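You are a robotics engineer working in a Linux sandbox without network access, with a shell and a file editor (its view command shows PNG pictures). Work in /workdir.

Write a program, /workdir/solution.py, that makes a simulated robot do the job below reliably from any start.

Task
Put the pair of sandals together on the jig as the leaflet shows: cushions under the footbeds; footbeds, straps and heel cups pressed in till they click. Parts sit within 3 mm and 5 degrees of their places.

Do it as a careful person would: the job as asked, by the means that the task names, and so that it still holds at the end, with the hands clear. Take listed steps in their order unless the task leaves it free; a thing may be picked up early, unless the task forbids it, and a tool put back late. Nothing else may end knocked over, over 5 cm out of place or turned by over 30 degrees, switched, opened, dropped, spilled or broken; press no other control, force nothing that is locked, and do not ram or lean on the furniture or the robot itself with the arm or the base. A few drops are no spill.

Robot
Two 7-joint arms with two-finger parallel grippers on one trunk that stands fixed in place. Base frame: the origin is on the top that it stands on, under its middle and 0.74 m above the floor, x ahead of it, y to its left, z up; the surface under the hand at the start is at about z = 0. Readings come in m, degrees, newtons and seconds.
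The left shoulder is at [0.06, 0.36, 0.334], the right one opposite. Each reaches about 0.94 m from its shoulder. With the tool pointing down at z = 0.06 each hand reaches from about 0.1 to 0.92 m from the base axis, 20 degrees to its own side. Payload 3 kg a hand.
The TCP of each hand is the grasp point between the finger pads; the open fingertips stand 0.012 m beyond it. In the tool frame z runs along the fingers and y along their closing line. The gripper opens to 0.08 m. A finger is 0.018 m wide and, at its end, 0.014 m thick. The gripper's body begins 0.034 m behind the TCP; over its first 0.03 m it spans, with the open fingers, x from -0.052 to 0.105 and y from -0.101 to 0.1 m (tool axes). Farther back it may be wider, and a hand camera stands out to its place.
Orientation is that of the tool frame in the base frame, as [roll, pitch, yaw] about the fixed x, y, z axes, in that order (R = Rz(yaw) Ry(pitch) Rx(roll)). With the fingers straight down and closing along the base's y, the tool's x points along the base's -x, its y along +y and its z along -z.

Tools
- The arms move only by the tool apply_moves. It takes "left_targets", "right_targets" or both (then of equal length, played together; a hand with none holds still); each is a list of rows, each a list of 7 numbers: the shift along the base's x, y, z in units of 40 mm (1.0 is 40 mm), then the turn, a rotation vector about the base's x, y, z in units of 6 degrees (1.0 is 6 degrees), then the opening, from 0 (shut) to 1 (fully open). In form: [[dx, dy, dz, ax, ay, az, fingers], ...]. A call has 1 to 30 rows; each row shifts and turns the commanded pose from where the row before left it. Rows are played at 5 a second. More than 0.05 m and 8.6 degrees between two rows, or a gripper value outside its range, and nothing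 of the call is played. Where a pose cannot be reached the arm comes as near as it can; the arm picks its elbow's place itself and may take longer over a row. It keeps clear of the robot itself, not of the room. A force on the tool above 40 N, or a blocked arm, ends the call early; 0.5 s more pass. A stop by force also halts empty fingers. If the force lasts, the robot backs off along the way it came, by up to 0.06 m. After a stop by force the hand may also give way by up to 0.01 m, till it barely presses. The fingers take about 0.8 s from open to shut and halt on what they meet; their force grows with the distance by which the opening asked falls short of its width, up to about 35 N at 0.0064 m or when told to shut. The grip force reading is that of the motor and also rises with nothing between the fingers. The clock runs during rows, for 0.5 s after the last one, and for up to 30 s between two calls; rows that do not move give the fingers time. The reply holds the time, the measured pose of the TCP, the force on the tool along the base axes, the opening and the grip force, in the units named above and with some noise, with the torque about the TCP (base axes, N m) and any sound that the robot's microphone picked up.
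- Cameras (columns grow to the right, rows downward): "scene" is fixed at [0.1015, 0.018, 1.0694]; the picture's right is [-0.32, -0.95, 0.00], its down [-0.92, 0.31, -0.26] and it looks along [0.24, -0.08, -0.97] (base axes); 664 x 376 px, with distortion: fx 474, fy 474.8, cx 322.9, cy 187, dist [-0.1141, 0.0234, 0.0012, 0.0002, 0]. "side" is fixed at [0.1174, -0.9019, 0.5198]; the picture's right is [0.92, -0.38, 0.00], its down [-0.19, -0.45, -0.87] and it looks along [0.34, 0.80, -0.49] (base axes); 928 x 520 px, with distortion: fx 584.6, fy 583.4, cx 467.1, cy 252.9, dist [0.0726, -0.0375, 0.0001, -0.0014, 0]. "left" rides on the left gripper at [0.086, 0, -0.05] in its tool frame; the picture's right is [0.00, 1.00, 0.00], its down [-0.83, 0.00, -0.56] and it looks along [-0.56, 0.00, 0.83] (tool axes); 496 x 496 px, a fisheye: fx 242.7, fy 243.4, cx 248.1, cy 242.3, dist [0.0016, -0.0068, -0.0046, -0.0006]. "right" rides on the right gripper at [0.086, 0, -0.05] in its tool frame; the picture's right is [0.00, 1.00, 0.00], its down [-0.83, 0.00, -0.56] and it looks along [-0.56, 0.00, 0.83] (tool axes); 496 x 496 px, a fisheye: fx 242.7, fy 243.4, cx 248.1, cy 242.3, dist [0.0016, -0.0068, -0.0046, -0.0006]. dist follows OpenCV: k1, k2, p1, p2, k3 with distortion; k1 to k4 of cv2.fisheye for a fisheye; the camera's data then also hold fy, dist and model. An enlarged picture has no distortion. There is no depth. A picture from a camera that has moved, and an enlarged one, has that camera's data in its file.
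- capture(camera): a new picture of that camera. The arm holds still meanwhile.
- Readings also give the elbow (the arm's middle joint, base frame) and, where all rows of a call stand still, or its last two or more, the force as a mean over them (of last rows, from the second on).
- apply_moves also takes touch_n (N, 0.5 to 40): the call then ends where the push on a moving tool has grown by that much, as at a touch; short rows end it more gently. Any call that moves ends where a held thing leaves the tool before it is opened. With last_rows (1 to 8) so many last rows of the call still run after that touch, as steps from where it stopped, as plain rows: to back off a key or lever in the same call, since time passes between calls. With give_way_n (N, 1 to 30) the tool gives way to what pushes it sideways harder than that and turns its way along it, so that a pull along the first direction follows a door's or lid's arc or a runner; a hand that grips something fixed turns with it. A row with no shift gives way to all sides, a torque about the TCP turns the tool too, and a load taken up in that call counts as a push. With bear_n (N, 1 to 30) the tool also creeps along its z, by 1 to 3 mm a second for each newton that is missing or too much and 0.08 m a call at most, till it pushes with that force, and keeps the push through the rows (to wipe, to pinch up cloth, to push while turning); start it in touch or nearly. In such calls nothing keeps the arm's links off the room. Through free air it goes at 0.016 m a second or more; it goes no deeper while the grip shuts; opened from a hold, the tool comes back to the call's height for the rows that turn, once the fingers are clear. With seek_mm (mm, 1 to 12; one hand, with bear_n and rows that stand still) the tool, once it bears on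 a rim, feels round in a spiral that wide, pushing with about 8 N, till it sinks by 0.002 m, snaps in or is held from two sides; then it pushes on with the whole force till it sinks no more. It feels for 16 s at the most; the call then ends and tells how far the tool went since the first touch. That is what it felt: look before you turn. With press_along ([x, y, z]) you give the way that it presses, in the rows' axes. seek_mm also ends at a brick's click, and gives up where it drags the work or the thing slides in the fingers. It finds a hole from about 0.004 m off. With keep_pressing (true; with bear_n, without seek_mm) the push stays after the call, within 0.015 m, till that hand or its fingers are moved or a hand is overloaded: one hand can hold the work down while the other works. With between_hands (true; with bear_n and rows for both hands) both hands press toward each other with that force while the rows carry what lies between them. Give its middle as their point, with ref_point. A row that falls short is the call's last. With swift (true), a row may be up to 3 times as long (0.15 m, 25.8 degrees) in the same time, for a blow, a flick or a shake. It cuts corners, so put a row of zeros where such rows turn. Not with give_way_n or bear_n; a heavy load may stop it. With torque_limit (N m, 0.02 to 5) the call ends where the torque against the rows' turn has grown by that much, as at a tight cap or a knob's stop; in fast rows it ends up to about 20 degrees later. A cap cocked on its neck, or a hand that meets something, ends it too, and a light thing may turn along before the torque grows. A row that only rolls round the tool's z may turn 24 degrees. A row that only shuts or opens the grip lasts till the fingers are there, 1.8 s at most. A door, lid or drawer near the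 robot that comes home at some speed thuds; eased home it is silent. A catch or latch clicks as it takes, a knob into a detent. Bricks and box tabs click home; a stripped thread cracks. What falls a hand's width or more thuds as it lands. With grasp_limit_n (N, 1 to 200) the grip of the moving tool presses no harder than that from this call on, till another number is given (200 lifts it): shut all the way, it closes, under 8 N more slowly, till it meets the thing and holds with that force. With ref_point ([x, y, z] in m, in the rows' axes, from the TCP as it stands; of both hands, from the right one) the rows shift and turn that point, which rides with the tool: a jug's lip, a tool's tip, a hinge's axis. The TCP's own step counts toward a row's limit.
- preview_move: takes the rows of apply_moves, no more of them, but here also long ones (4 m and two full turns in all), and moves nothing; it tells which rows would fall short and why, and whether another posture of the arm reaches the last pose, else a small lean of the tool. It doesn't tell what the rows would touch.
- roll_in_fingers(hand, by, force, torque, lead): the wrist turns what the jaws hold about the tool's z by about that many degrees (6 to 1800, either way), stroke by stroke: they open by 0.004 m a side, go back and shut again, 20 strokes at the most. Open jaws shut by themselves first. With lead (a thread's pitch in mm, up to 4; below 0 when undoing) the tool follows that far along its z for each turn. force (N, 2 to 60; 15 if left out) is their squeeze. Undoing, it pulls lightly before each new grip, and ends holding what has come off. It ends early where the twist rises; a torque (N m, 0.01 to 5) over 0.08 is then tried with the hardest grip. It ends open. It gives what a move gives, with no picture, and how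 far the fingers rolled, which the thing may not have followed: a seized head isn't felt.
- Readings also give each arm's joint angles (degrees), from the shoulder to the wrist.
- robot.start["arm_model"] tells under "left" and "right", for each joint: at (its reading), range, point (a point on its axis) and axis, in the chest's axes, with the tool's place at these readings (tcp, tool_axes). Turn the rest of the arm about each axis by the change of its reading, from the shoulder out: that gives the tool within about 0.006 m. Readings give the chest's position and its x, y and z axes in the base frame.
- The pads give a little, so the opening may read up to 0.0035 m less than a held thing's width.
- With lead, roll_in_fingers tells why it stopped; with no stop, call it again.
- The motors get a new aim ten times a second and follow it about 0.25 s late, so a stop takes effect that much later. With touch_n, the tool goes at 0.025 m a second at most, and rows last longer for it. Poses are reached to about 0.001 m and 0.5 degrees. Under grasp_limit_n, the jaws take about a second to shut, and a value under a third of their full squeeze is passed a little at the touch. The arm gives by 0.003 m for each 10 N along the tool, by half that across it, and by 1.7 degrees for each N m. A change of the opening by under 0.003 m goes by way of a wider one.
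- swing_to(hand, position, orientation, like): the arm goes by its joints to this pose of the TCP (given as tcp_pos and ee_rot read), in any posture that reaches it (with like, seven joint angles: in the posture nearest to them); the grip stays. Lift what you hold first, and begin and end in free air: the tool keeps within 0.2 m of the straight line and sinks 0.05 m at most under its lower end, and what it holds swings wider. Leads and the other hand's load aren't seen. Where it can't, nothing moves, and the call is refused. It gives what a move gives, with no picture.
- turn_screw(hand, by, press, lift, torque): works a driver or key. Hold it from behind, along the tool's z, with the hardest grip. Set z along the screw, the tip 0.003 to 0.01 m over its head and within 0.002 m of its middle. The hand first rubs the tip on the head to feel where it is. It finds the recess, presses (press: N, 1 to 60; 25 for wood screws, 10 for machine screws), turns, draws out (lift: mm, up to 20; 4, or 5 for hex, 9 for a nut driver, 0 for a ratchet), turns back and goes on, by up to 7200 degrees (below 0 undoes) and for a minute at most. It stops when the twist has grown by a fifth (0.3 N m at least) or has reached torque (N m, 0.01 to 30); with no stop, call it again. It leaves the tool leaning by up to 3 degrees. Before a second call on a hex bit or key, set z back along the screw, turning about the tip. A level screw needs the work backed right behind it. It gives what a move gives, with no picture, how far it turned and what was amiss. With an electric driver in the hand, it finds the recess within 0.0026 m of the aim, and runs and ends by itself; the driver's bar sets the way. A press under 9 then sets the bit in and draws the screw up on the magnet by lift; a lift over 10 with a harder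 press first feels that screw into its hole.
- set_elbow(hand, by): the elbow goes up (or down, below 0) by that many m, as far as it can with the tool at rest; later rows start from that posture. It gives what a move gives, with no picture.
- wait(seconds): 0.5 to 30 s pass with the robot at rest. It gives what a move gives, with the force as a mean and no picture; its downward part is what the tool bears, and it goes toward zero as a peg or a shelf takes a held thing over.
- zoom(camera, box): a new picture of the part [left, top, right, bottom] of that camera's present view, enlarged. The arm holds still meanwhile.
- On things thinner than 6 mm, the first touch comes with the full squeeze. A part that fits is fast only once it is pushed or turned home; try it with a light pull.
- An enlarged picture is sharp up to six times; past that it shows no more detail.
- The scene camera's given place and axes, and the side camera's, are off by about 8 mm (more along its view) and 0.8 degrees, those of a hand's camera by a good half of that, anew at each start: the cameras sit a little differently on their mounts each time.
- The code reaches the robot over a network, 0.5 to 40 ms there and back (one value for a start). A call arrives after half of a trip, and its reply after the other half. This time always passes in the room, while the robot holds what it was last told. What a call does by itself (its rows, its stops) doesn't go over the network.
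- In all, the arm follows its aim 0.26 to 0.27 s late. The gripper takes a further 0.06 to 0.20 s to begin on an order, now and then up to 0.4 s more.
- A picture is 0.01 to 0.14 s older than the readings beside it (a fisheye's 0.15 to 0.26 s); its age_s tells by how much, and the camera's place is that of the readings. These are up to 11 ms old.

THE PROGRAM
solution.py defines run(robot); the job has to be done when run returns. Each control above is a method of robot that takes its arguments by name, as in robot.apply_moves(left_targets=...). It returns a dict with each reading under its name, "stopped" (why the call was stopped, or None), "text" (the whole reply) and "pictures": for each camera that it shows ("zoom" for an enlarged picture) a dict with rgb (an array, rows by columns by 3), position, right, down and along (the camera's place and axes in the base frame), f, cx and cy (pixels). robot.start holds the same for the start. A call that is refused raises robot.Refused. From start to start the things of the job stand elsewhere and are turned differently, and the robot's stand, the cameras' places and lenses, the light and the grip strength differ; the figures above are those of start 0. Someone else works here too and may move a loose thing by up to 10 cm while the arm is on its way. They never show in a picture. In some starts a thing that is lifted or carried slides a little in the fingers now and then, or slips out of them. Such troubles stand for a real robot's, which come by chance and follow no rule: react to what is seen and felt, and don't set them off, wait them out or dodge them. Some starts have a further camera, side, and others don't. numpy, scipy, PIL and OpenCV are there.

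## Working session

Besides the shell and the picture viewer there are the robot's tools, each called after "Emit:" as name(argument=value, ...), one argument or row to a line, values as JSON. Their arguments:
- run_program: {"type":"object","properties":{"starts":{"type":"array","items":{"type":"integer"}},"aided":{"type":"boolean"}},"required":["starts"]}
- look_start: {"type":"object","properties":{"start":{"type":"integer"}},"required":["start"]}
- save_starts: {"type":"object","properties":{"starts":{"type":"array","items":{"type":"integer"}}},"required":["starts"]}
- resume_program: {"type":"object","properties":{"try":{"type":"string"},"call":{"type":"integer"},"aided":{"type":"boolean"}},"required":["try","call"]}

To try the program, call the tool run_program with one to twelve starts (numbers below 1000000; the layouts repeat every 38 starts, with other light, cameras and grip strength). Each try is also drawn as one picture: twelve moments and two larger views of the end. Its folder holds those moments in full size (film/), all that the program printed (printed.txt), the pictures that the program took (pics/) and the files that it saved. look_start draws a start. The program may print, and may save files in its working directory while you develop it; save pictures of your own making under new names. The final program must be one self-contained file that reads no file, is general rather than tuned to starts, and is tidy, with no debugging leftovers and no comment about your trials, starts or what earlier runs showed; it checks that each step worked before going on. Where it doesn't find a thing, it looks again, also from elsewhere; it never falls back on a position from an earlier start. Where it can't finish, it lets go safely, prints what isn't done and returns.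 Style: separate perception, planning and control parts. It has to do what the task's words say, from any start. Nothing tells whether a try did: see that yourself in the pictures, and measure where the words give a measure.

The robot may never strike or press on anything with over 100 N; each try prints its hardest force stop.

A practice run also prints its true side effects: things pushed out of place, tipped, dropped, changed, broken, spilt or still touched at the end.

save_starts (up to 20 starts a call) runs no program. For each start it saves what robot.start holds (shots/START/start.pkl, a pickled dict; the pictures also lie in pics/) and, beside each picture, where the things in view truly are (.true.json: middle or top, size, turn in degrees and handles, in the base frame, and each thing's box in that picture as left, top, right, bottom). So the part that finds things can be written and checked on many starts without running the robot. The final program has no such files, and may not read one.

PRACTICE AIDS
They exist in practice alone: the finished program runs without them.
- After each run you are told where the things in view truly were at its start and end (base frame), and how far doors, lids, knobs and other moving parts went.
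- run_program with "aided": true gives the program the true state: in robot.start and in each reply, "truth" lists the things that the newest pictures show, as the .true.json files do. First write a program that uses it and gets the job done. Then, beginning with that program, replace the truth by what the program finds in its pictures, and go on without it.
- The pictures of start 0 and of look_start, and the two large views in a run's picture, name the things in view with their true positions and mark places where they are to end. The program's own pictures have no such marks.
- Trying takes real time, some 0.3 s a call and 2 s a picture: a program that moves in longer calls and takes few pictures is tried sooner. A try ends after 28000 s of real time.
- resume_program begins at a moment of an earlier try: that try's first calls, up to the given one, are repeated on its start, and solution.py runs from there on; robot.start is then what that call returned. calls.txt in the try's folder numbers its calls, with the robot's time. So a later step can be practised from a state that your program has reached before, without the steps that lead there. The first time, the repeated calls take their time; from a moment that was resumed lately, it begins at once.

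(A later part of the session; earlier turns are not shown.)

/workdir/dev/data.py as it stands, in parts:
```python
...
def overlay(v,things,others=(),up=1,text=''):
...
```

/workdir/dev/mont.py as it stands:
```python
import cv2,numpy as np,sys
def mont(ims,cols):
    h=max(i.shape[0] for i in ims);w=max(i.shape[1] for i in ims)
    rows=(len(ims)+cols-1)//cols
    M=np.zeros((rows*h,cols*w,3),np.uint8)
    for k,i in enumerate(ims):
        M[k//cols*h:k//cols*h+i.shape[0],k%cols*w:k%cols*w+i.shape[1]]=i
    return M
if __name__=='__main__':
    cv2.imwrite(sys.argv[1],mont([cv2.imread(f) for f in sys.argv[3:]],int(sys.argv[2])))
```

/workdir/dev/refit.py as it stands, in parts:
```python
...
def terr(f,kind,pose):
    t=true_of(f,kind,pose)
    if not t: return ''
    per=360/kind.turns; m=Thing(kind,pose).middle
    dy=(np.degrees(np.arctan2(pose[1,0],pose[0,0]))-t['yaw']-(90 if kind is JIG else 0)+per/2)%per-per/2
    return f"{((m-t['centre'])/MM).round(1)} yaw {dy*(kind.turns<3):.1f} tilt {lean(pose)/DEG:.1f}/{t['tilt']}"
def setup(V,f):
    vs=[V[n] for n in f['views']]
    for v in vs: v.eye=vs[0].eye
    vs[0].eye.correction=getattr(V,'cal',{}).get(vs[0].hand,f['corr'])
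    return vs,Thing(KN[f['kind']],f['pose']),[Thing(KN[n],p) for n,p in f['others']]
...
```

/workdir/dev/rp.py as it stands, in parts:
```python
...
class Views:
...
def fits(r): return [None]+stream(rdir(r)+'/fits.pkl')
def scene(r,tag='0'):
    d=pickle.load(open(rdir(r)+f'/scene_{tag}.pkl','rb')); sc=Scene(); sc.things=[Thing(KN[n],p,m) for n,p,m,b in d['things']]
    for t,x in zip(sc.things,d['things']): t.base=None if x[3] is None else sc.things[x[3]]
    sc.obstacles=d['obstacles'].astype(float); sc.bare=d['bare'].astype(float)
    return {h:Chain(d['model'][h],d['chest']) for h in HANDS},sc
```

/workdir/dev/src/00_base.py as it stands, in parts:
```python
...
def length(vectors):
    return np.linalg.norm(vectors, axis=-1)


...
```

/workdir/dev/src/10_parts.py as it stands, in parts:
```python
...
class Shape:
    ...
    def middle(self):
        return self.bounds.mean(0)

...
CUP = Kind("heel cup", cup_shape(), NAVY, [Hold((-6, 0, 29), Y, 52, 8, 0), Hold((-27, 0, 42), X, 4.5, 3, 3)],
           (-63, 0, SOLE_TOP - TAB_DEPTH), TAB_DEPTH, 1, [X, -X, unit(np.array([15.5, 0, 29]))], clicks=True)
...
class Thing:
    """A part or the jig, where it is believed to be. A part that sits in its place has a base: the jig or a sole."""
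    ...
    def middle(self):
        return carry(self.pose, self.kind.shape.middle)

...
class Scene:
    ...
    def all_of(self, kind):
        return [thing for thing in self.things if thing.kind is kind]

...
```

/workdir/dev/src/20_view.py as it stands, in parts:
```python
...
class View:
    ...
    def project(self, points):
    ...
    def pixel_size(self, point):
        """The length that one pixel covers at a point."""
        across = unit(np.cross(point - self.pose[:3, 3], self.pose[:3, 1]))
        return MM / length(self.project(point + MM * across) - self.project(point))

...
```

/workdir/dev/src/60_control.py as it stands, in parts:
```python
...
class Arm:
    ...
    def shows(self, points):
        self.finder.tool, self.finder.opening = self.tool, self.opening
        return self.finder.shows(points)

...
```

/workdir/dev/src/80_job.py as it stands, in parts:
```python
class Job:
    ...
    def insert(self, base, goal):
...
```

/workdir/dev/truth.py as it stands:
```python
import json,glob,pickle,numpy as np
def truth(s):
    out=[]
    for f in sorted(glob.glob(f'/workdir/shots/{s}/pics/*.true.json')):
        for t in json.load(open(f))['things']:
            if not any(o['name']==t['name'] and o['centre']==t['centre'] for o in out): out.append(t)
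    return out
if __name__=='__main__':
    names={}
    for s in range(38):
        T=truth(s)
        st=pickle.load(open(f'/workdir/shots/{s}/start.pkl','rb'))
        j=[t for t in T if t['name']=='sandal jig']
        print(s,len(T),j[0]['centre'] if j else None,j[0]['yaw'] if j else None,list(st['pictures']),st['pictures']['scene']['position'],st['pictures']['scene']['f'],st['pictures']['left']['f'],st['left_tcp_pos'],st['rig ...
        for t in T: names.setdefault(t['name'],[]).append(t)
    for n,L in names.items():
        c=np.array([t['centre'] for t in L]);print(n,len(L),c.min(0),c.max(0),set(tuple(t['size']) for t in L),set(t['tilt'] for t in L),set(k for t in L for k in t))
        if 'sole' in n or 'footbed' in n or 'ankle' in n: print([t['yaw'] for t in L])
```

```bash
cd /workdir/dev; cat src/80_job.py
```

```text
class Job:
    """Goes through the leaflet's steps, checking each and trying again where one goes wrong."""
    TRIES = 9
    PECKS = ((0, 0), (0.7, 0), (-0.7, 0), (0, 0.7), (0, -0.7), (1.5, 0), (-1.5, 0), (2.3, 0), (-2.3, 0))

    def __init__(self, robot):
        self.scene = Scene()
        self.mover = Mover(robot, self.scene)
        self.scout = Scout(self.mover, self.scene)
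        self.done, self.failed = [], []

    def work(self):
        self.mover.take_turn(HANDS[1])
        self.mover.park()
        self.scout.get_bearings()
        for kind, side in STEPS:
            self.step(kind, side)
            self.done.append((kind, side))

    def step(self, kind, side):
        trouble = None
        for _ in range(self.TRIES):
            try:
                if trouble:
                    self.recover(trouble)
                trouble = None
                if self.mount(kind, side):
                    return
            except Setback as setback:
                print(f"{kind.name}: {setback}")
                trouble = setback
        raise Setback(f"the {kind.name} couldn't be put in")

    def recover(self, trouble):
        if self.mover.load:
            self.put_aside()
        if isinstance(trouble, Lost):
            self.scout.find_again(trouble.part)

    def mount(self, kind, side):
        """Brings a part into its seat, or else to a place from which that is easier; tells whether it sits."""
        if not self.scene.loose(kind):
            self.scout.survey([kind])
        base, parts = self.scene.base_for(kind, side), self.scene.loose(kind)
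        planners = [self.mover.planner(part) for part in parts]
        for plan in (Planner.to_seat, Planner.relay):
            transfer = cheapest(plan(planner, part, seat_on(base, kind), self.failed) for planner, part in zip(planners, parts))
            if transfer:
                self.failed.append(transfer)
                self.pick(transfer)
                if plan is Planner.relay:
                    self.set_down(transfer.goal)
                    return False
                self.insert(base, transfer.goal)
                return True
        raise Setback("none was found that a hand can take")

    def pick(self, transfer):
        mover, part, width = self.mover, transfer.part, transfer.hold.width * MM
        in_hand = inverse(transfer.pick.tool) @ part.pose
        mover.take_turn(transfer.hand)
        arm = mover.arm
        mover.go(transfer.pick.postures, transfer.pick.costs)
        arm.grip(transfer.pick.opening)
        if not self.scout.track(part):
            self.failed.pop()
            raise Lost(part, "isn't where it was")
        self.scout.glance()
        room = mover.planner(part).room(part.pose @ inverse(in_hand), width, leeway=0.7 * MM)
        if room is None:
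            raise Setback("there is no room for the hand")
        arm.grip(room[0])
        try:
            arm.settle(raised(part.pose @ inverse(in_hand), transfer.pick.lift), 1.5 * MM)
            arm.move(raised(part.pose @ inverse(in_hand), 20 * MM), 12 * MM)
            if not self.scout.track(part, reach=3 * MM):
                raise Lost(part, "isn't where it was")
            if arm.move(part.pose @ inverse(in_hand), 5 * MM, touch_n=6) and length(difference(arm.tool @ in_hand, part.pose)[0]) > 2.5 * MM:
                raise Setback("the hand met something on its way down")
            arm.settle(part.pose @ inverse(in_hand), 0.7 * MM)
            arm.grip(0)
            if not -4.5 * MM < arm.opening - width < 3 * MM:
                raise Lost(part, "isn't between the fingers as it should be")
        except Setback:
            arm.grip(room[0])
            mover.rise(transfer.pick.lift + transfer.pick.tool[2, 3] - arm.tool[2, 3])
            raise
        in_hand[[0, 2], 3] = (inverse(arm.tool) @ part.pose)[[0, 2], 3]
        mover.load = Load(part, transfer.hold, in_hand)
        mover.rise(transfer.pick.lift)
        self.scout.measure_load()

    def hover(self, goal):
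        """Carries the held part to above a goal; gives the hand's stop there."""
        mover = self.mover
        part, hold, in_hand = mover.load
        stop = mover.planner(part).stop(mover.arm.hand, raised(goal, 2 * MM) @ inverse(in_hand), Thing(part.kind, goal), hold.width * MM)
        if stop is None:
            raise Setback("as it sits in the fingers it can't be put down there")
        mover.go(stop.postures, stop.costs)
        self.scout.measure_load()
        return stop

    def insert(self, base, goal):
        mover, arm, part = self.mover, self.mover.arm, self.mover.load.part
        kind = part.kind
        on_base = inverse(base.pose) @ goal
        stop = self.hover(goal)

        def tool_at(height):
            return raised(base.pose @ on_base, height) @ inverse(mover.load.pose)

        self.scout.track(base, play(2, 2, 0.5, 0, 0, 1.5), 3 * MM)
        rim, clicks = (kind.lead - kind.drop) * MM, mover.body.heard("snap")
        arm.settle(tool_at(stop.lift), 2 * MM)
        for ahead, aside in self.PECKS:
            arm.move(tool_at(rim + 5 * MM), 12 * MM)
            self.scout.measure_load()
            self.scout.track(base, play(0.7, 0.7, 0.3, 0, 0, 0.4), 1.5 * MM)
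            offset = frame(MM * (aside * arm.tool[:3, 1] + ahead * np.cross(Z, arm.tool[:3, 1])))
            arm.settle(offset @ tool_at(rim + 2 * MM), 0.55 * MM)
            arm.plunge(offset @ tool_at(rim - 2 * MM), rim + 2 * MM, 5)
            height = arm.tool[2, 3] - tool_at(0)[2, 3]
            tips = carry(arm.tool, finger_skin(arm.opening))[:, 2].min() - base.pose[2, 3] - SOLE_TOP * MM
            sunk = min(height + MM, tips - 0.7 * MM) < 0 if kind.drop else height < 2 * MM
            if sunk and kind.clicks and mover.body.heard("snap") == clicks:
                arm.bear_down(14, 8)
            if mover.body.heard("snap") > clicks or (sunk and not kind.clicks):
                break
            mover.check_load()
        else:
            mover.rise(stop.lift)
            raise Setback("it doesn't go into its place")
        if kind.drop and tips < 0.7 * MM:
            mover.rise(1.4 * MM - tips)
        seat = raised(base.pose @ on_base, -kind.drop * MM)
        near = self.release(stop)
        part.pose = seat
        if not self.scout.track(part, play(2, 2, 2, 2, 2, 2), 3 * MM, [near]):
            raise Lost(part, "isn't in its place")
        shift, angle = deviation(kind, part.pose, seat)
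        if max(shift, angle * kind.shape.radius) > 3 * MM:
            raise Setback("it doesn't sit right")
        part.base = base

    def release(self, stop):
        self.mover.check_load()
        part, self.mover.load = self.mover.load.part, None
        self.mover.arm.grip(stop.opening)
        view = self.mover.arm.view(part)
        self.mover.rise(stop.lift)
        return view

    def set_down(self, goal):
        mover, arm, part = self.mover, self.mover.arm, self.mover.load.part
        stop = self.hover(goal)
        arm.move(raised(goal, 10 * MM) @ inverse(mover.load.pose), 12 * MM)
        self.scout.measure_load()
        arm.move(raised(goal, -4 * MM) @ inverse(mover.load.pose), 2 * MM, touch_n=4)
        self.release(stop)
        part.pose = raised(part.pose, -part.skin[:, 2].min())
        if not self.scout.track(part):
            raise Lost(part, "didn't stay where it was put")

    def put_aside(self):
        """Lays the held part on a free place of the table."""
        part, hold, in_hand = self.mover.load
        planner = self.mover.planner(part)
        for rest in rests(part.kind):
            for goals in planner.free_places(part.kind, rest):
                stops = [planner.stop(self.mover.arm.hand, raised(goal, 2 * MM) @ inverse(in_hand), Thing(part.kind, goal),
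                                      hold.width * MM) for goal in goals]
                if any(stops):
                    return self.set_down(raised(cheapest(stops).tool, -2 * MM) @ in_hand)
        raise Setback(f"there is no free place for the {part.kind.name}")

    def wind_up(self):
        """Lets go of what is still held, takes the hand clear and tells what isn't done."""
        with suppress(Setback):
            if self.mover.load:
                self.put_aside()
        with suppress(Setback):
            self.mover.park()
        names = {side: name for name, side in SIDES.items()}
        left_over = [f"{kind.name} ({names[side]} sandal)" for kind, side in STEPS[len(self.done):]]
        print("Not done: " + ", ".join(left_over) if left_over else "Both sandals are together.")


def run(robot):
    job = Job(robot)
    try:
        job.work()
    except Setback as setback:
        print(f"Giving up: {setback}")
    job.wind_up()
```

```bash
cd /workdir; ls; ls -d */0* 2>/dev/null | tr '\n' ' ' | cut -c1-1500; cat dev/rp.py dev/sf.py dev/ed.py dev/load.py; cat dev/resid.py
```

```text
__pycache__
dev
pics
runs
shots
solution.py
start0
runs/003_start0 runs/004_start0 runs/005_start0 runs/006_start0 runs/007_start0 runs/008_start0 runs/009_start0 runs/010_start0 runs/011_start0 runs/012_start0 runs/013_start0 runs/014_start0 runs/015_start0 runs/016_start0 runs/017_start0 runs/018_start11 runs/018_start16 runs/018_start25 runs/018_start27 runs/018_start36 runs/018_start5 runs/019_start11 runs/019_start3 runs/020_start11 runs/021_start11 runs/021_start3 runs/022_start1 runs/022_start11 runs/022_start2 runs/022_start3 runs/023_start1 runs/023_start11 runs/023_start3 runs/023_start4 runs/024_start11 runs/025_start1 runs/026_start0 runs/026_start1 runs/026_start10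 runs/026_start12 runs/026_start14 runs/026_start5 shots/0 
from data import *
from mont import mont
import glob
def stream(f):
    out=[]
    with open(f,'rb') as h:
        try:
            while 1: out.append(pickle.load(h))
        except EOFError: return out
def rdir(r): return sorted(glob.glob(f'/workdir/runs/{r}' if '_' in str(r) else f'/workdir/runs/*_start{r}'))[-1]
class Views:
    def __init__(s,r): s.D=stream(rdir(r)+'/views.pkl')
    def __len__(s): return len(s.D)
    def __getitem__(s,no):
        d=dict(s.D[no-1]); v=View.__new__(View); v.__dict__.update(d); v.rgb=cv2.imdecode(d['jpg'],1)[...,::-1].copy(); v.eye=Eye(); v.eye.correction=d['corr']; v.eye.cast=d['cast']; return v
def fits(r): return [None]+stream(rdir(r)+'/fits.pkl')
def scene(r,tag='0'):
    d=pickle.load(open(rdir(r)+f'/scene_{tag}.pkl','rb')); sc=Scene(); sc.things=[Thing(KN[n],p,m) for n,p,m,b in d['things']]
    for t,x in zip(sc.things,d['things']): t.base=None if x[3] is None else sc.things[x[3]]
    sc.obstacles=d['obstacles'].astype(float); sc.bare=d['bare'].astype(float)
    return {h:Chain(d['model'][h],d['chest']) for h in HANDS},sc
import sys,glob,cv2
from mont import mont
r=sys.argv[1]; d=sorted(glob.glob(f'/workdir/runs/{r}' if '_' in r else f'/workdir/runs/*_start{r}'))[-1]
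n=[]
for a in sys.argv[2:]:
    n+= list(range(int(a.split('-')[0]),int(a.split('-')[1])+1)) if '-' in a else [int(a)]
cv2.imwrite('/workdir/pics/m1.png',mont([cv2.imread(f'{d}/fits/{i}.jpg') for i in n],min(len(n),4 if len(n)>6 else 3)))
def ed(f,*pairs):
    p='/workdir/dev/src/'+f if not f.startswith('/') else f; s=open(p).read()
    for a,b in zip(pairs[::2],pairs[1::2]):
        assert s.count(a)==1,(s.count(a),a); s=s.replace(a,b)
    open(p,'w').write(s)
def between(f,a,b,new):
    p='/workdir/dev/src/'+f; s=open(p).read(); i=s.index(a); j=s.index(b,i+1) if b else len(s)
    open(p,'w').write(s[:i]+new+s[j:])
import glob,sys,types
def load(upto='99'):
    m=types.ModuleType('sol'); sys.modules['sol']=m
    for f in sorted(glob.glob('/workdir/dev/src/*.py')):
        if f.split('/')[-1][:2]<=upto: exec(compile(open(f).read(),f,'exec'),m.__dict__)
    return m
S=load()
globals().update({k:v for k,v in S.__dict__.items() if not k.startswith('__')})
import numpy as np
np.set_printoptions(precision=3,suppress=True,linewidth=200)
from refit import *
# linear least squares: pose corrections per fit + offsets of each edge class along both face normals
def rows(v,t,o,cls):
    sh=t.kind.shape; tr=trace_edges(v,t,o,max(.3*MM,1.3*v.pixel_size(t.middle)))
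    loc=carry(inverse(t.pose),tr.points); idx=cKDTree(sh.edges[:,0]).query(loc)[1]
    w=tr.strengths*np.exp(-.5*(tr.distances/(.7*MM))**2); k=w.argmax(1); d=tr.distances[np.arange(len(k)),k]/MM; ok=w.max(1)>.35
    a=unit(tr.pulls)@t.pose[:3,:3]; L=leverage(frame(t.middle),tr)*[1,1,1,1000*DEG,1000*DEG,1000*DEG]
    return L[ok],d[ok],idx[ok],a[ok]
def solve(data,names,free,prior=None):
    n=len(names); N=n+sum(len(f) for f in free); A=[];b=[];c=n
    for (L,d,P),f in zip(data,free):
        M=np.zeros((len(d),N)); M[:,:n]=P; M[:,c:c+len(f)]=L[:,f]; c+=len(f); A.append(M); b.append(d)
    A=np.vstack(A); b=np.concatenate(b); w=np.ones(len(b))
    for _ in range(8):
        H=(A.T*w)@A+.02*np.eye(N); x=np.linalg.solve(H,(A.T*w)@b); r=b-A@x; w=1/(1+(r/.15)**2)
    sd=.15*np.sqrt(np.diag(np.linalg.inv(H)))
    print(' | '.join(f'{a} {v:.2f}±{s:.2f}' for a,v,s in zip(names,x,sd)),'mad',np.median(np.abs(r)).round(3)); return x
def on_floor(t,z):
    yaw=np.arctan2(t.pose[1,0],t.pose[0,0]); return Thing(t.kind,frame((*t.pose[:2,3],z),turn(2,yaw)))
```

```bash
cd /workdir/runs; for d in 02[1-6]*; do echo "$d picks $(grep -c ' pick ' $d/dev.txt) slips $(grep -c 'slipped' $d/dev.txt)"; grep -B3 'slipped' $d/dev.txt | grep -v '#' | cut -c1-230; done; cat ../dev/refit.py ../dev/data.py; cd ../dev; python sf.py 026_start12 117-124
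```

```text
021_start11 picks 7 slips 1
  299.8     apply 4x [ -0.9  -0.4 -19.4] f42 {'touch_n': 6} [0.3098, 0.2348, 0.0177] F [-1.0, -1.3, 0.0] op 0.042   
  301.2     apply 1x [0. 0. 0.] f0  [0.3098, 0.2348, 0.0176] F [-0.1, 1.0, -0.5] op 0.0263   
  302.5     apply 3x [ 0.  0. 50.] f0  [0.3096, 0.2341, 0.0684] F [-0.1, -0.3, 0.1] op 0.0084   
  302.5 SETBACK in pick : the heel cushion slipped out of the fingers
021_start3 picks 4 slips 0
022_start1 picks 0 slips 0
022_start11 picks 3 slips 0
022_start2 picks 12 slips 3
  199.5     apply 1x [0.4 0.5 1.3] f75  [0.256, -0.015, 0.0158] F [0.0, 0.1, -1.0] op 0.0749   
  200.9     apply 1x [0. 0. 0.] f0  [0.2559, -0.0151, 0.0157] F [-1.2, -0.1, 0.0] op 0.0621   
  203.0     apply 3x [ 0.  0. 51.] f0  [0.2557, -0.0142, 0.0672] F [0.1, 1.2, 1.0] op 0.0002 row 3 (left hand): the held thing left the tool  
  203.0 SETBACK in pick : the left sole slipped out of the fingers
--
  266.3     apply 1x [-0.6  0.8  0.1] f75  [0.2158, -0.3601, 0.022] F [0.7, -0.2, 0.1] op 0.0751   
  267.9     apply 1x [0. 0. 0.] f0  [0.2158, -0.3601, 0.022] F [-0.1, 0.1, 0.1] op 0.0611   
  269.4     apply 3x [ 0.  0. 50.] f0  [0.2155, -0.3612, 0.0734] F [0.3, -0.2, -0.2] op 0.0003 row 3 (left hand): the held thing left the tool  
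  269.4 SETBACK in pick : the right sole slipped out of the fingers
--
  297.1     apply 5x [ -0.7  -0.6 -20.5] f71 {'touch_n': 6} [0.228, -0.3565, 0.0197] F [0.6, 0.2, -0.7] op 0.0705   
  298.6     apply 1x [0. 0. 0.] f0  [0.2281, -0.3567, 0.0201] F [-0.1, -0.1, 0.7] op 0.0611   
  299.9     apply 2x [ 0.  0. 50.] f0  [0.2304, -0.3567, 0.0727] F [-0.4, -0.3, -1.0] op 0.0004 row 2 (left hand): the held thing left the tool  
  299.9 SETBACK in pick : the right sole slipped out of the fingers
022_start3 picks 8 slips 1
  203.7     apply 1x [-1.2 -0.1  0.7] f75  [0.2997, -0.1624, 0.0154] F [0.5, 0.0, 0.1] op 0.0752   
  205.1     apply 1x [0. 0. 0.] f0  [0.2997, -0.1625, 0.0154] F [-0.2, -0.4, 0.1] op 0.0612   
  207.0     apply 3x [ 0.  0. 51.] f0  [0.2997, -0.1616, 0.0671] F [-0.5, -1.0, 0.1] op 0.0 row 3 (left hand): the held thing left the tool  
  207.0 SETBACK in pick : the right sole slipped out of the fingers
023_start1 picks 15 slips 1
  469.1 insert 
  469.1     REFUSED swing_to [0.4508955454352279, -0.5121825171322758, 0.14262326218545923] [  22.   10.  -58.  147. -109.  -14.  -53.] the robot refused a move (it found no way there; nothing moved)
  471.4     swing   [0.4051, -0.6623, 0.083] F [-0.6, -1.1, -0.4] op 0.0002 stopped (right hand): the held thing left the tool  [-60.  15.  21. 149.  36.   7. -67.]
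  471.4 SETBACK in insert : the heel cushion slipped out of the fingers
023_start11 picks 8 slips 1
  247.9     apply 1x [ 0.7 -0.5  0.4] f75  [0.2906, 0.0305, 0.0163] F [0.1, 0.0, 0.2] op 0.0749   
  249.6     apply 1x [0. 0. 0.] f0  [0.2909, 0.0305, 0.0159] F [-0.4, 1.0, -0.6] op 0.0618   
  250.7     apply 3x [ 0.   0.  50.5] f0  [0.289, 0.0298, 0.066] F [0.4, -0.6, -0.4] op 0.0553   
  251.7 SETBACK in pick : the left sole slipped out of the fingers
023_start3 picks 5 slips 0
023_start4 picks 10 slips 2
  236.4     apply 5x [  0.1   0.3 -20.1] f75 {'touch_n': 6} [0.2122, -0.3701, 0.0205] F [-0.5, -0.3, -0.5] op 0.0747   
  237.8     apply 1x [0. 0. 0.] f0  [0.2128, -0.3699, 0.0215] F [-0.8, -1.0, 2.4] op 0.0611   
  239.3     apply 3x [ 0.  0. 50.] f0  [0.2134, -0.3717, 0.0749] F [0.2, -0.1, -0.1] op 0.0002 row 3 (left hand): the held thing left the tool  
  239.3 SETBACK in pick : the right sole slipped out of the fingers
--
  257.8     apply 5x [ -0.4  -0.6 -20.3] f75 {'touch_n': 6} [0.2269, -0.3616, 0.0208] F [0.1, -0.5, -0.7] op 0.0743   
  259.5     apply 1x [0. 0. 0.] f0  [0.2267, -0.3617, 0.0205] F [-0.1, 0.0, 0.1] op 0.0613   
  261.0     apply 3x [ 0.  0. 50.] f0  [0.2282, -0.3649, 0.0741] F [-0.5, 0.6, 0.4] op 0.0001 row 3 (left hand): the held thing left the tool  
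  261.0 SETBACK in pick : the right sole slipped out of the fingers
024_start11 picks 0 slips 0
025_start1 picks 0 slips 0
026_start0 picks 16 slips 1
  357.8 insert 
  362.4     swing   [0.4029, -0.1773, 0.1068] F [0.2, -0.6, -0.4] op 0.0 stopped (right hand): the held thing left the tool  [ 15.   6.  14. 149.  -5.  39.  -2.]
  362.4 SETBACK in insert : the ball cushion slipped out of the fingers [ 15.   6.  14. 149.  -5.  39.  -2.]
026_start1 picks 14 slips 1
  625.9 insert 
  627.6     swing   [0.4477, -0.3432, 0.2092] F [0.4, -0.5, 1.3] op 0.0001 stopped (left hand): the held thing left the tool ['heard: thud'] [ 50.  54.  20.  58. -19.  63.  80.]
  627.6 SETBACK in insert : the ankle strap slipped out of the fingers [ 50.  54.  20.  58. -19.  63.  80.]
026_start10 picks 3 slips 0
026_start12 picks 24 slips 0
026_start14 picks 7 slips 0
026_start5 picks 0 slips 0
from rp import *
import sys
np.set_printoptions(precision=2,suppress=True,linewidth=200)
def true_of(f,kind,pose):
    m=Thing(kind,pose).middle; L=[t for t in f['truth'] or [] if t['name'].replace('sandal ','')==kind.name]
    return min(L,key=lambda t:length(m-t['centre'])) if L else None
def terr(f,kind,pose):
    t=true_of(f,kind,pose)
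    if not t: return ''
    per=360/kind.turns; m=Thing(kind,pose).middle
    dy=(np.degrees(np.arctan2(pose[1,0],pose[0,0]))-t['yaw']-(90 if kind is JIG else 0)+per/2)%per-per/2
    return f"{((m-t['centre'])/MM).round(1)} yaw {dy*(kind.turns<3):.1f} tilt {lean(pose)/DEG:.1f}/{t['tilt']}"
def setup(V,f):
    vs=[V[n] for n in f['views']]
    for v in vs: v.eye=vs[0].eye
    vs[0].eye.correction=getattr(V,'cal',{}).get(vs[0].hand,f['corr'])
    return vs,Thing(KN[f['kind']],f['pose']),[Thing(KN[n],p) for n,p in f['others']]
def recal(r):
    V=Views(r); F=fits(r); cal={}
    for f in F[1:]:
        if f['who']=='calibrate':
            vs,t,o=setup(V,f); m=align(vs,t,o,f['loose'],f['reach'],mount_play=play(6,6,6,.7,.7,.7)); cal[vs[0].hand]=vs[0].eye.correction
    V.cal=cal; return V,F
if __name__=='__main__':
    r=sys.argv[1]; V=Views(r); F=fits(r); ims=[]
    for n,f in enumerate(F):
        if f and all(a in f['who']+' '+f['kind'] for a in sys.argv[2:]):
            vs,t,o=setup(V,f); m=align(vs,t,o,f['loose'],f['reach'],f['pivot'])
            print(n,f['who'],f['kind'],f'e{m.edges:.2f}','old',terr(f,t.kind,f['out'][0]),'new',terr(f,t.kind,m.pose))
            ims.append(overlay(vs[0],[Thing(t.kind,m.pose)],o,text=str(n)))
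    cv2.imwrite('/workdir/pics/m1.png',mont(ims[:12],4))
from load import *
from truth import truth
import pickle
KN={k.name:k for k in [JIG]+[s[0] for s in STEPS]}
def tkind(n): return KN.get(n.replace('sandal ',''))
def tpose(t):
    k=tkind(t['name']); R=turn(2,(t['yaw']+(90 if k is JIG else 0))*DEG)
    p=frame(np.array(t['centre'])-R@k.shape.middle,R)
    if abs(p[2,3])<.0012: p[2,3]=0
    return p
def dataset(s):
    L=pickle.load(open(f'/workdir/runs/018_start{s}/log.pkl','rb')); eyes={h:Eye() for h in HANDS}; V=[]
    for l in L:
        v=View(l['pic'],eyes[l['hand']],l['tool'],.08); v.tag=l['tag']; v.hand=l['hand']; v.q=l['q']; V.append(v)
    return V,eyes,[(tkind(t['name']),tpose(t)) for t in truth(s)]
SETS=(5,11,16,25,27,36)
def overlay(v,things,others=(),up=1,text=''):
    im=cv2.resize(v.rgb[...,::-1],None,fx=up,fy=up,interpolation=cv2.INTER_CUBIC)
    for t in things:
        tr=trace_edges(v,t,[o for o in others if o is not t],max(.5*MM,1.3*v.pixel_size(t.middle)))
        met=(tr.strengths*np.exp(-.5*(tr.distances/max(.8*MM,1.3*v.pixel_size(t.middle)))**2)).max(1,initial=0)
        for u,m in zip(v.project(tr.points),met):
            x,y=np.round((u+.5)*up-.5).astype(int); im[y:y+1,x:x+1]=(0,255,0) if m>.35 else (0,0,255); 
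            if up>1 or v.distortion is None: cv2.circle(im,(x,y),1,(0,255,0) if m>.35 else (0,0,255),-1)
    if text: cv2.putText(im,text,(3,14),0,.45,(0,0,0),3);cv2.putText(im,text,(3,14),0,.45,(0,255,255),1)
    return im
def err(a,b):
    s,r=difference(b,a); return np.r_[s/MM,r/DEG].round(2)
def calibrated(s):
    V,eyes,T=dataset(s); cal=pickle.load(open('/workdir/dev/cal18.pkl','rb'))
    for h in HANDS: eyes[h].correction=cal.get((s,h),np.eye(4))
    jig=Thing(*T[0])
    if s==36: align([v for v in V if v.hand=='right' and v.tag.startswith('tile') and v.shows(jig.sparse_skin).mean()>.3],jig,[],play(.3,.3,.3,0,0,.5),.014,mount_play=play(6,6,6,.7,.7,.7))
    for h in HANDS:
        fs=[v for v in V if v.hand==h and v.tag.startswith('fish') and v.tag.endswith(' 0')]
        if fs: eyes[h].cast=colour_cast(fs)
    return V,eyes,[Thing(*t) for t in T]
```

View /workdir/pics/m1.png

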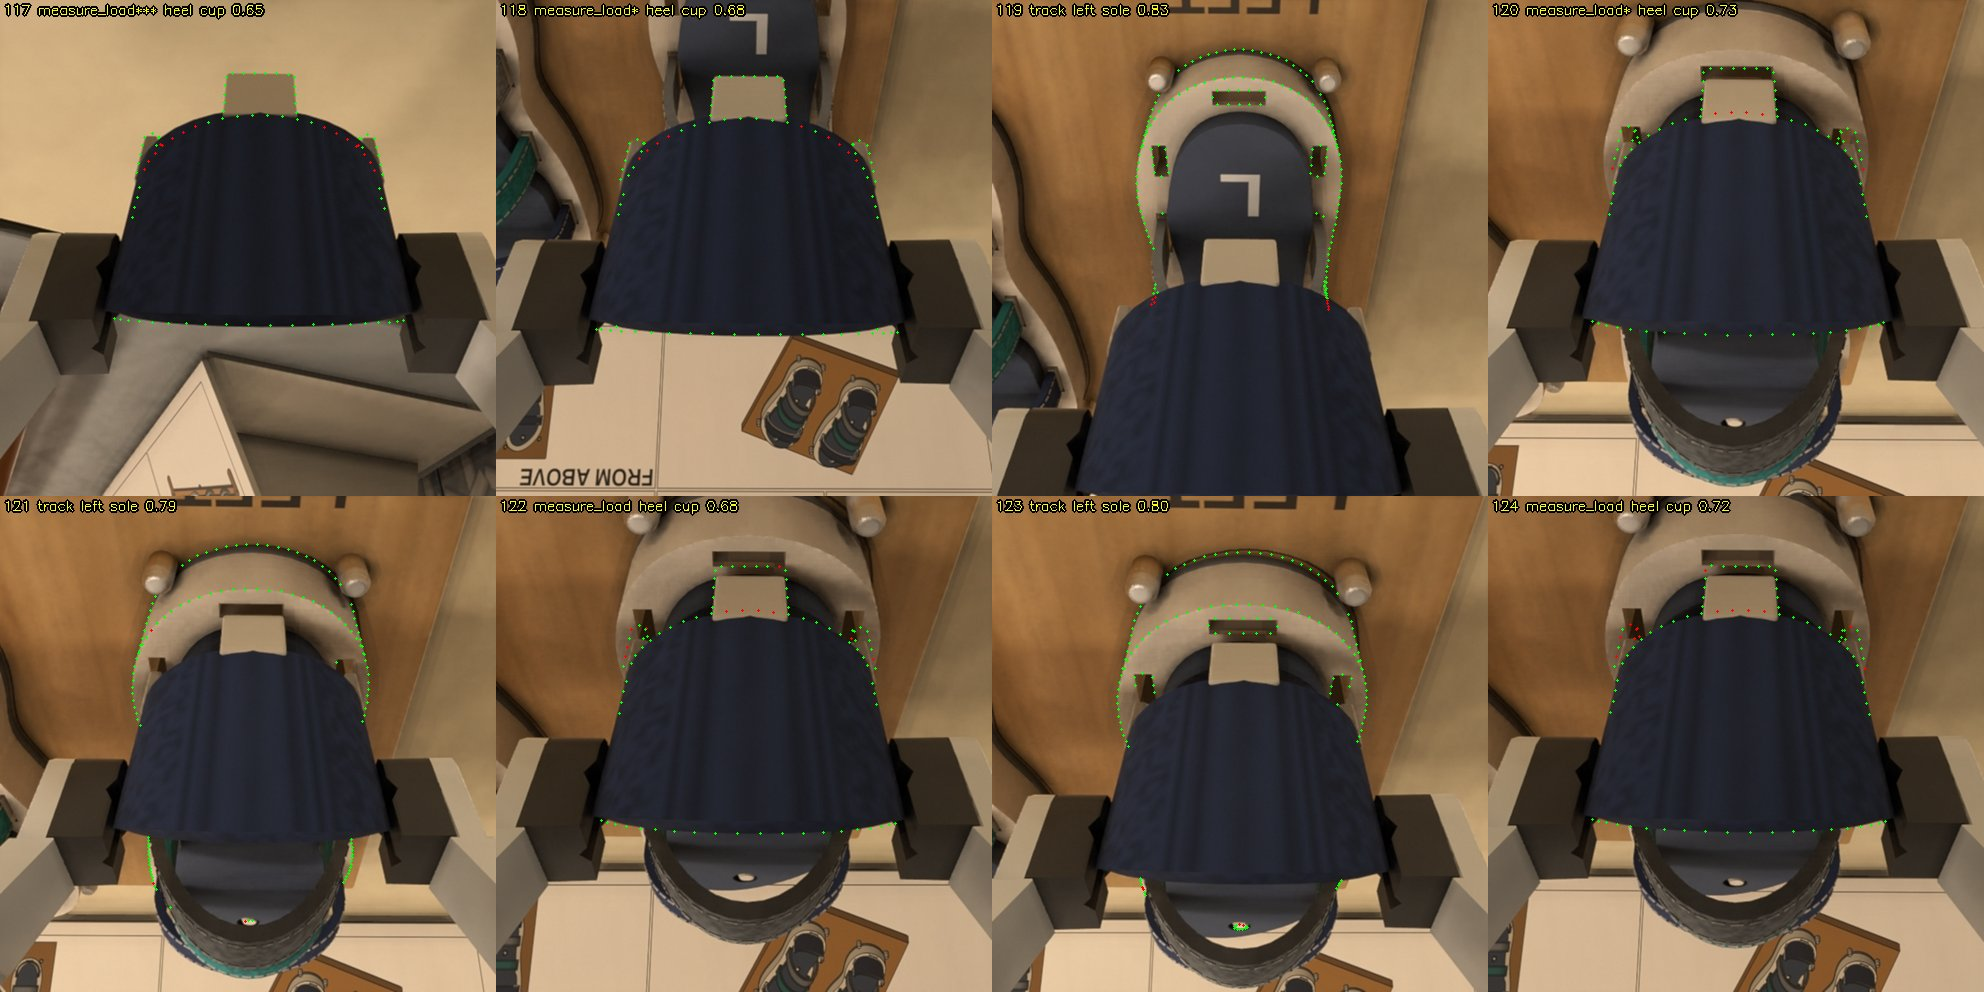

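```bash
cd /workdir/dev; cat > /tmp/c1.py <<'E'
import sys; sys.path.insert(0,'/workdir/dev')
from refit import *
ims=[]
for r in ['026_start12','026_start0','026_start1','026_start10','026_start14']:
    V=Views(r); F=fits(r)
    for n,f in enumerate(F):
        if f and f['kind']=='heel cup' and f['who']=='track':
            vs,t,o=setup(V,f); print(r,n,f['views'],round(f['out'][1],2),terr(f,t.kind,f['out'][0]))
            ims.append(overlay(vs[0],[Thing(t.kind,f['out'][0])],o,text=str(n)))
    ch,sc=scene(r)
    for t in sc.all_of(CUP):
        for i,d in enumerate(V.D):
            if d['distortion'] is None and d['time']<230:
                v=V[i+1]
                if v.shows(t.middle[None]).all() and length(v.project(t.middle)-v.size/2)<40 and v.pixel_size(t.middle)<.0004:
                    ims.append(overlay(v,[t],sc.things,up=2,text=r+' '+str(i+1))[220:780,220:780]); break
cv2.imwrite('/workdir/pics/m1.png',mont(ims[:12],4))
E
timeout 200 python /tmp/c1.py
```

```text
026_start12 115 [220] 0.69 [ -28.9 -574.9    0.4] yaw -140.1 tilt 0.0/0
026_start12 116 [222] 0.62 [ -28.9 -574.8    1.7] yaw -140.0 tilt 0.0/0
026_start12 132 [239, 238] 0.77 [-242.  -230.2   30.4] yaw -72.3 tilt 1.5/0
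026_start12 133 [240] 0.64 [-0.7 -1.3  0. ] yaw -0.3 tilt 0.0/0
026_start12 134 [242] 0.66 [-0.9 -1.9  0.6] yaw -0.2 tilt 0.0/0
026_start12 142 [251, 250] 0.76 [-1.4  0.2  0.5] yaw 0.3 tilt 1.5/0
026_start0 51 [145] 0.04 [  26.4 -601.8   -0.2] yaw 73.0 tilt 0.0/0
```

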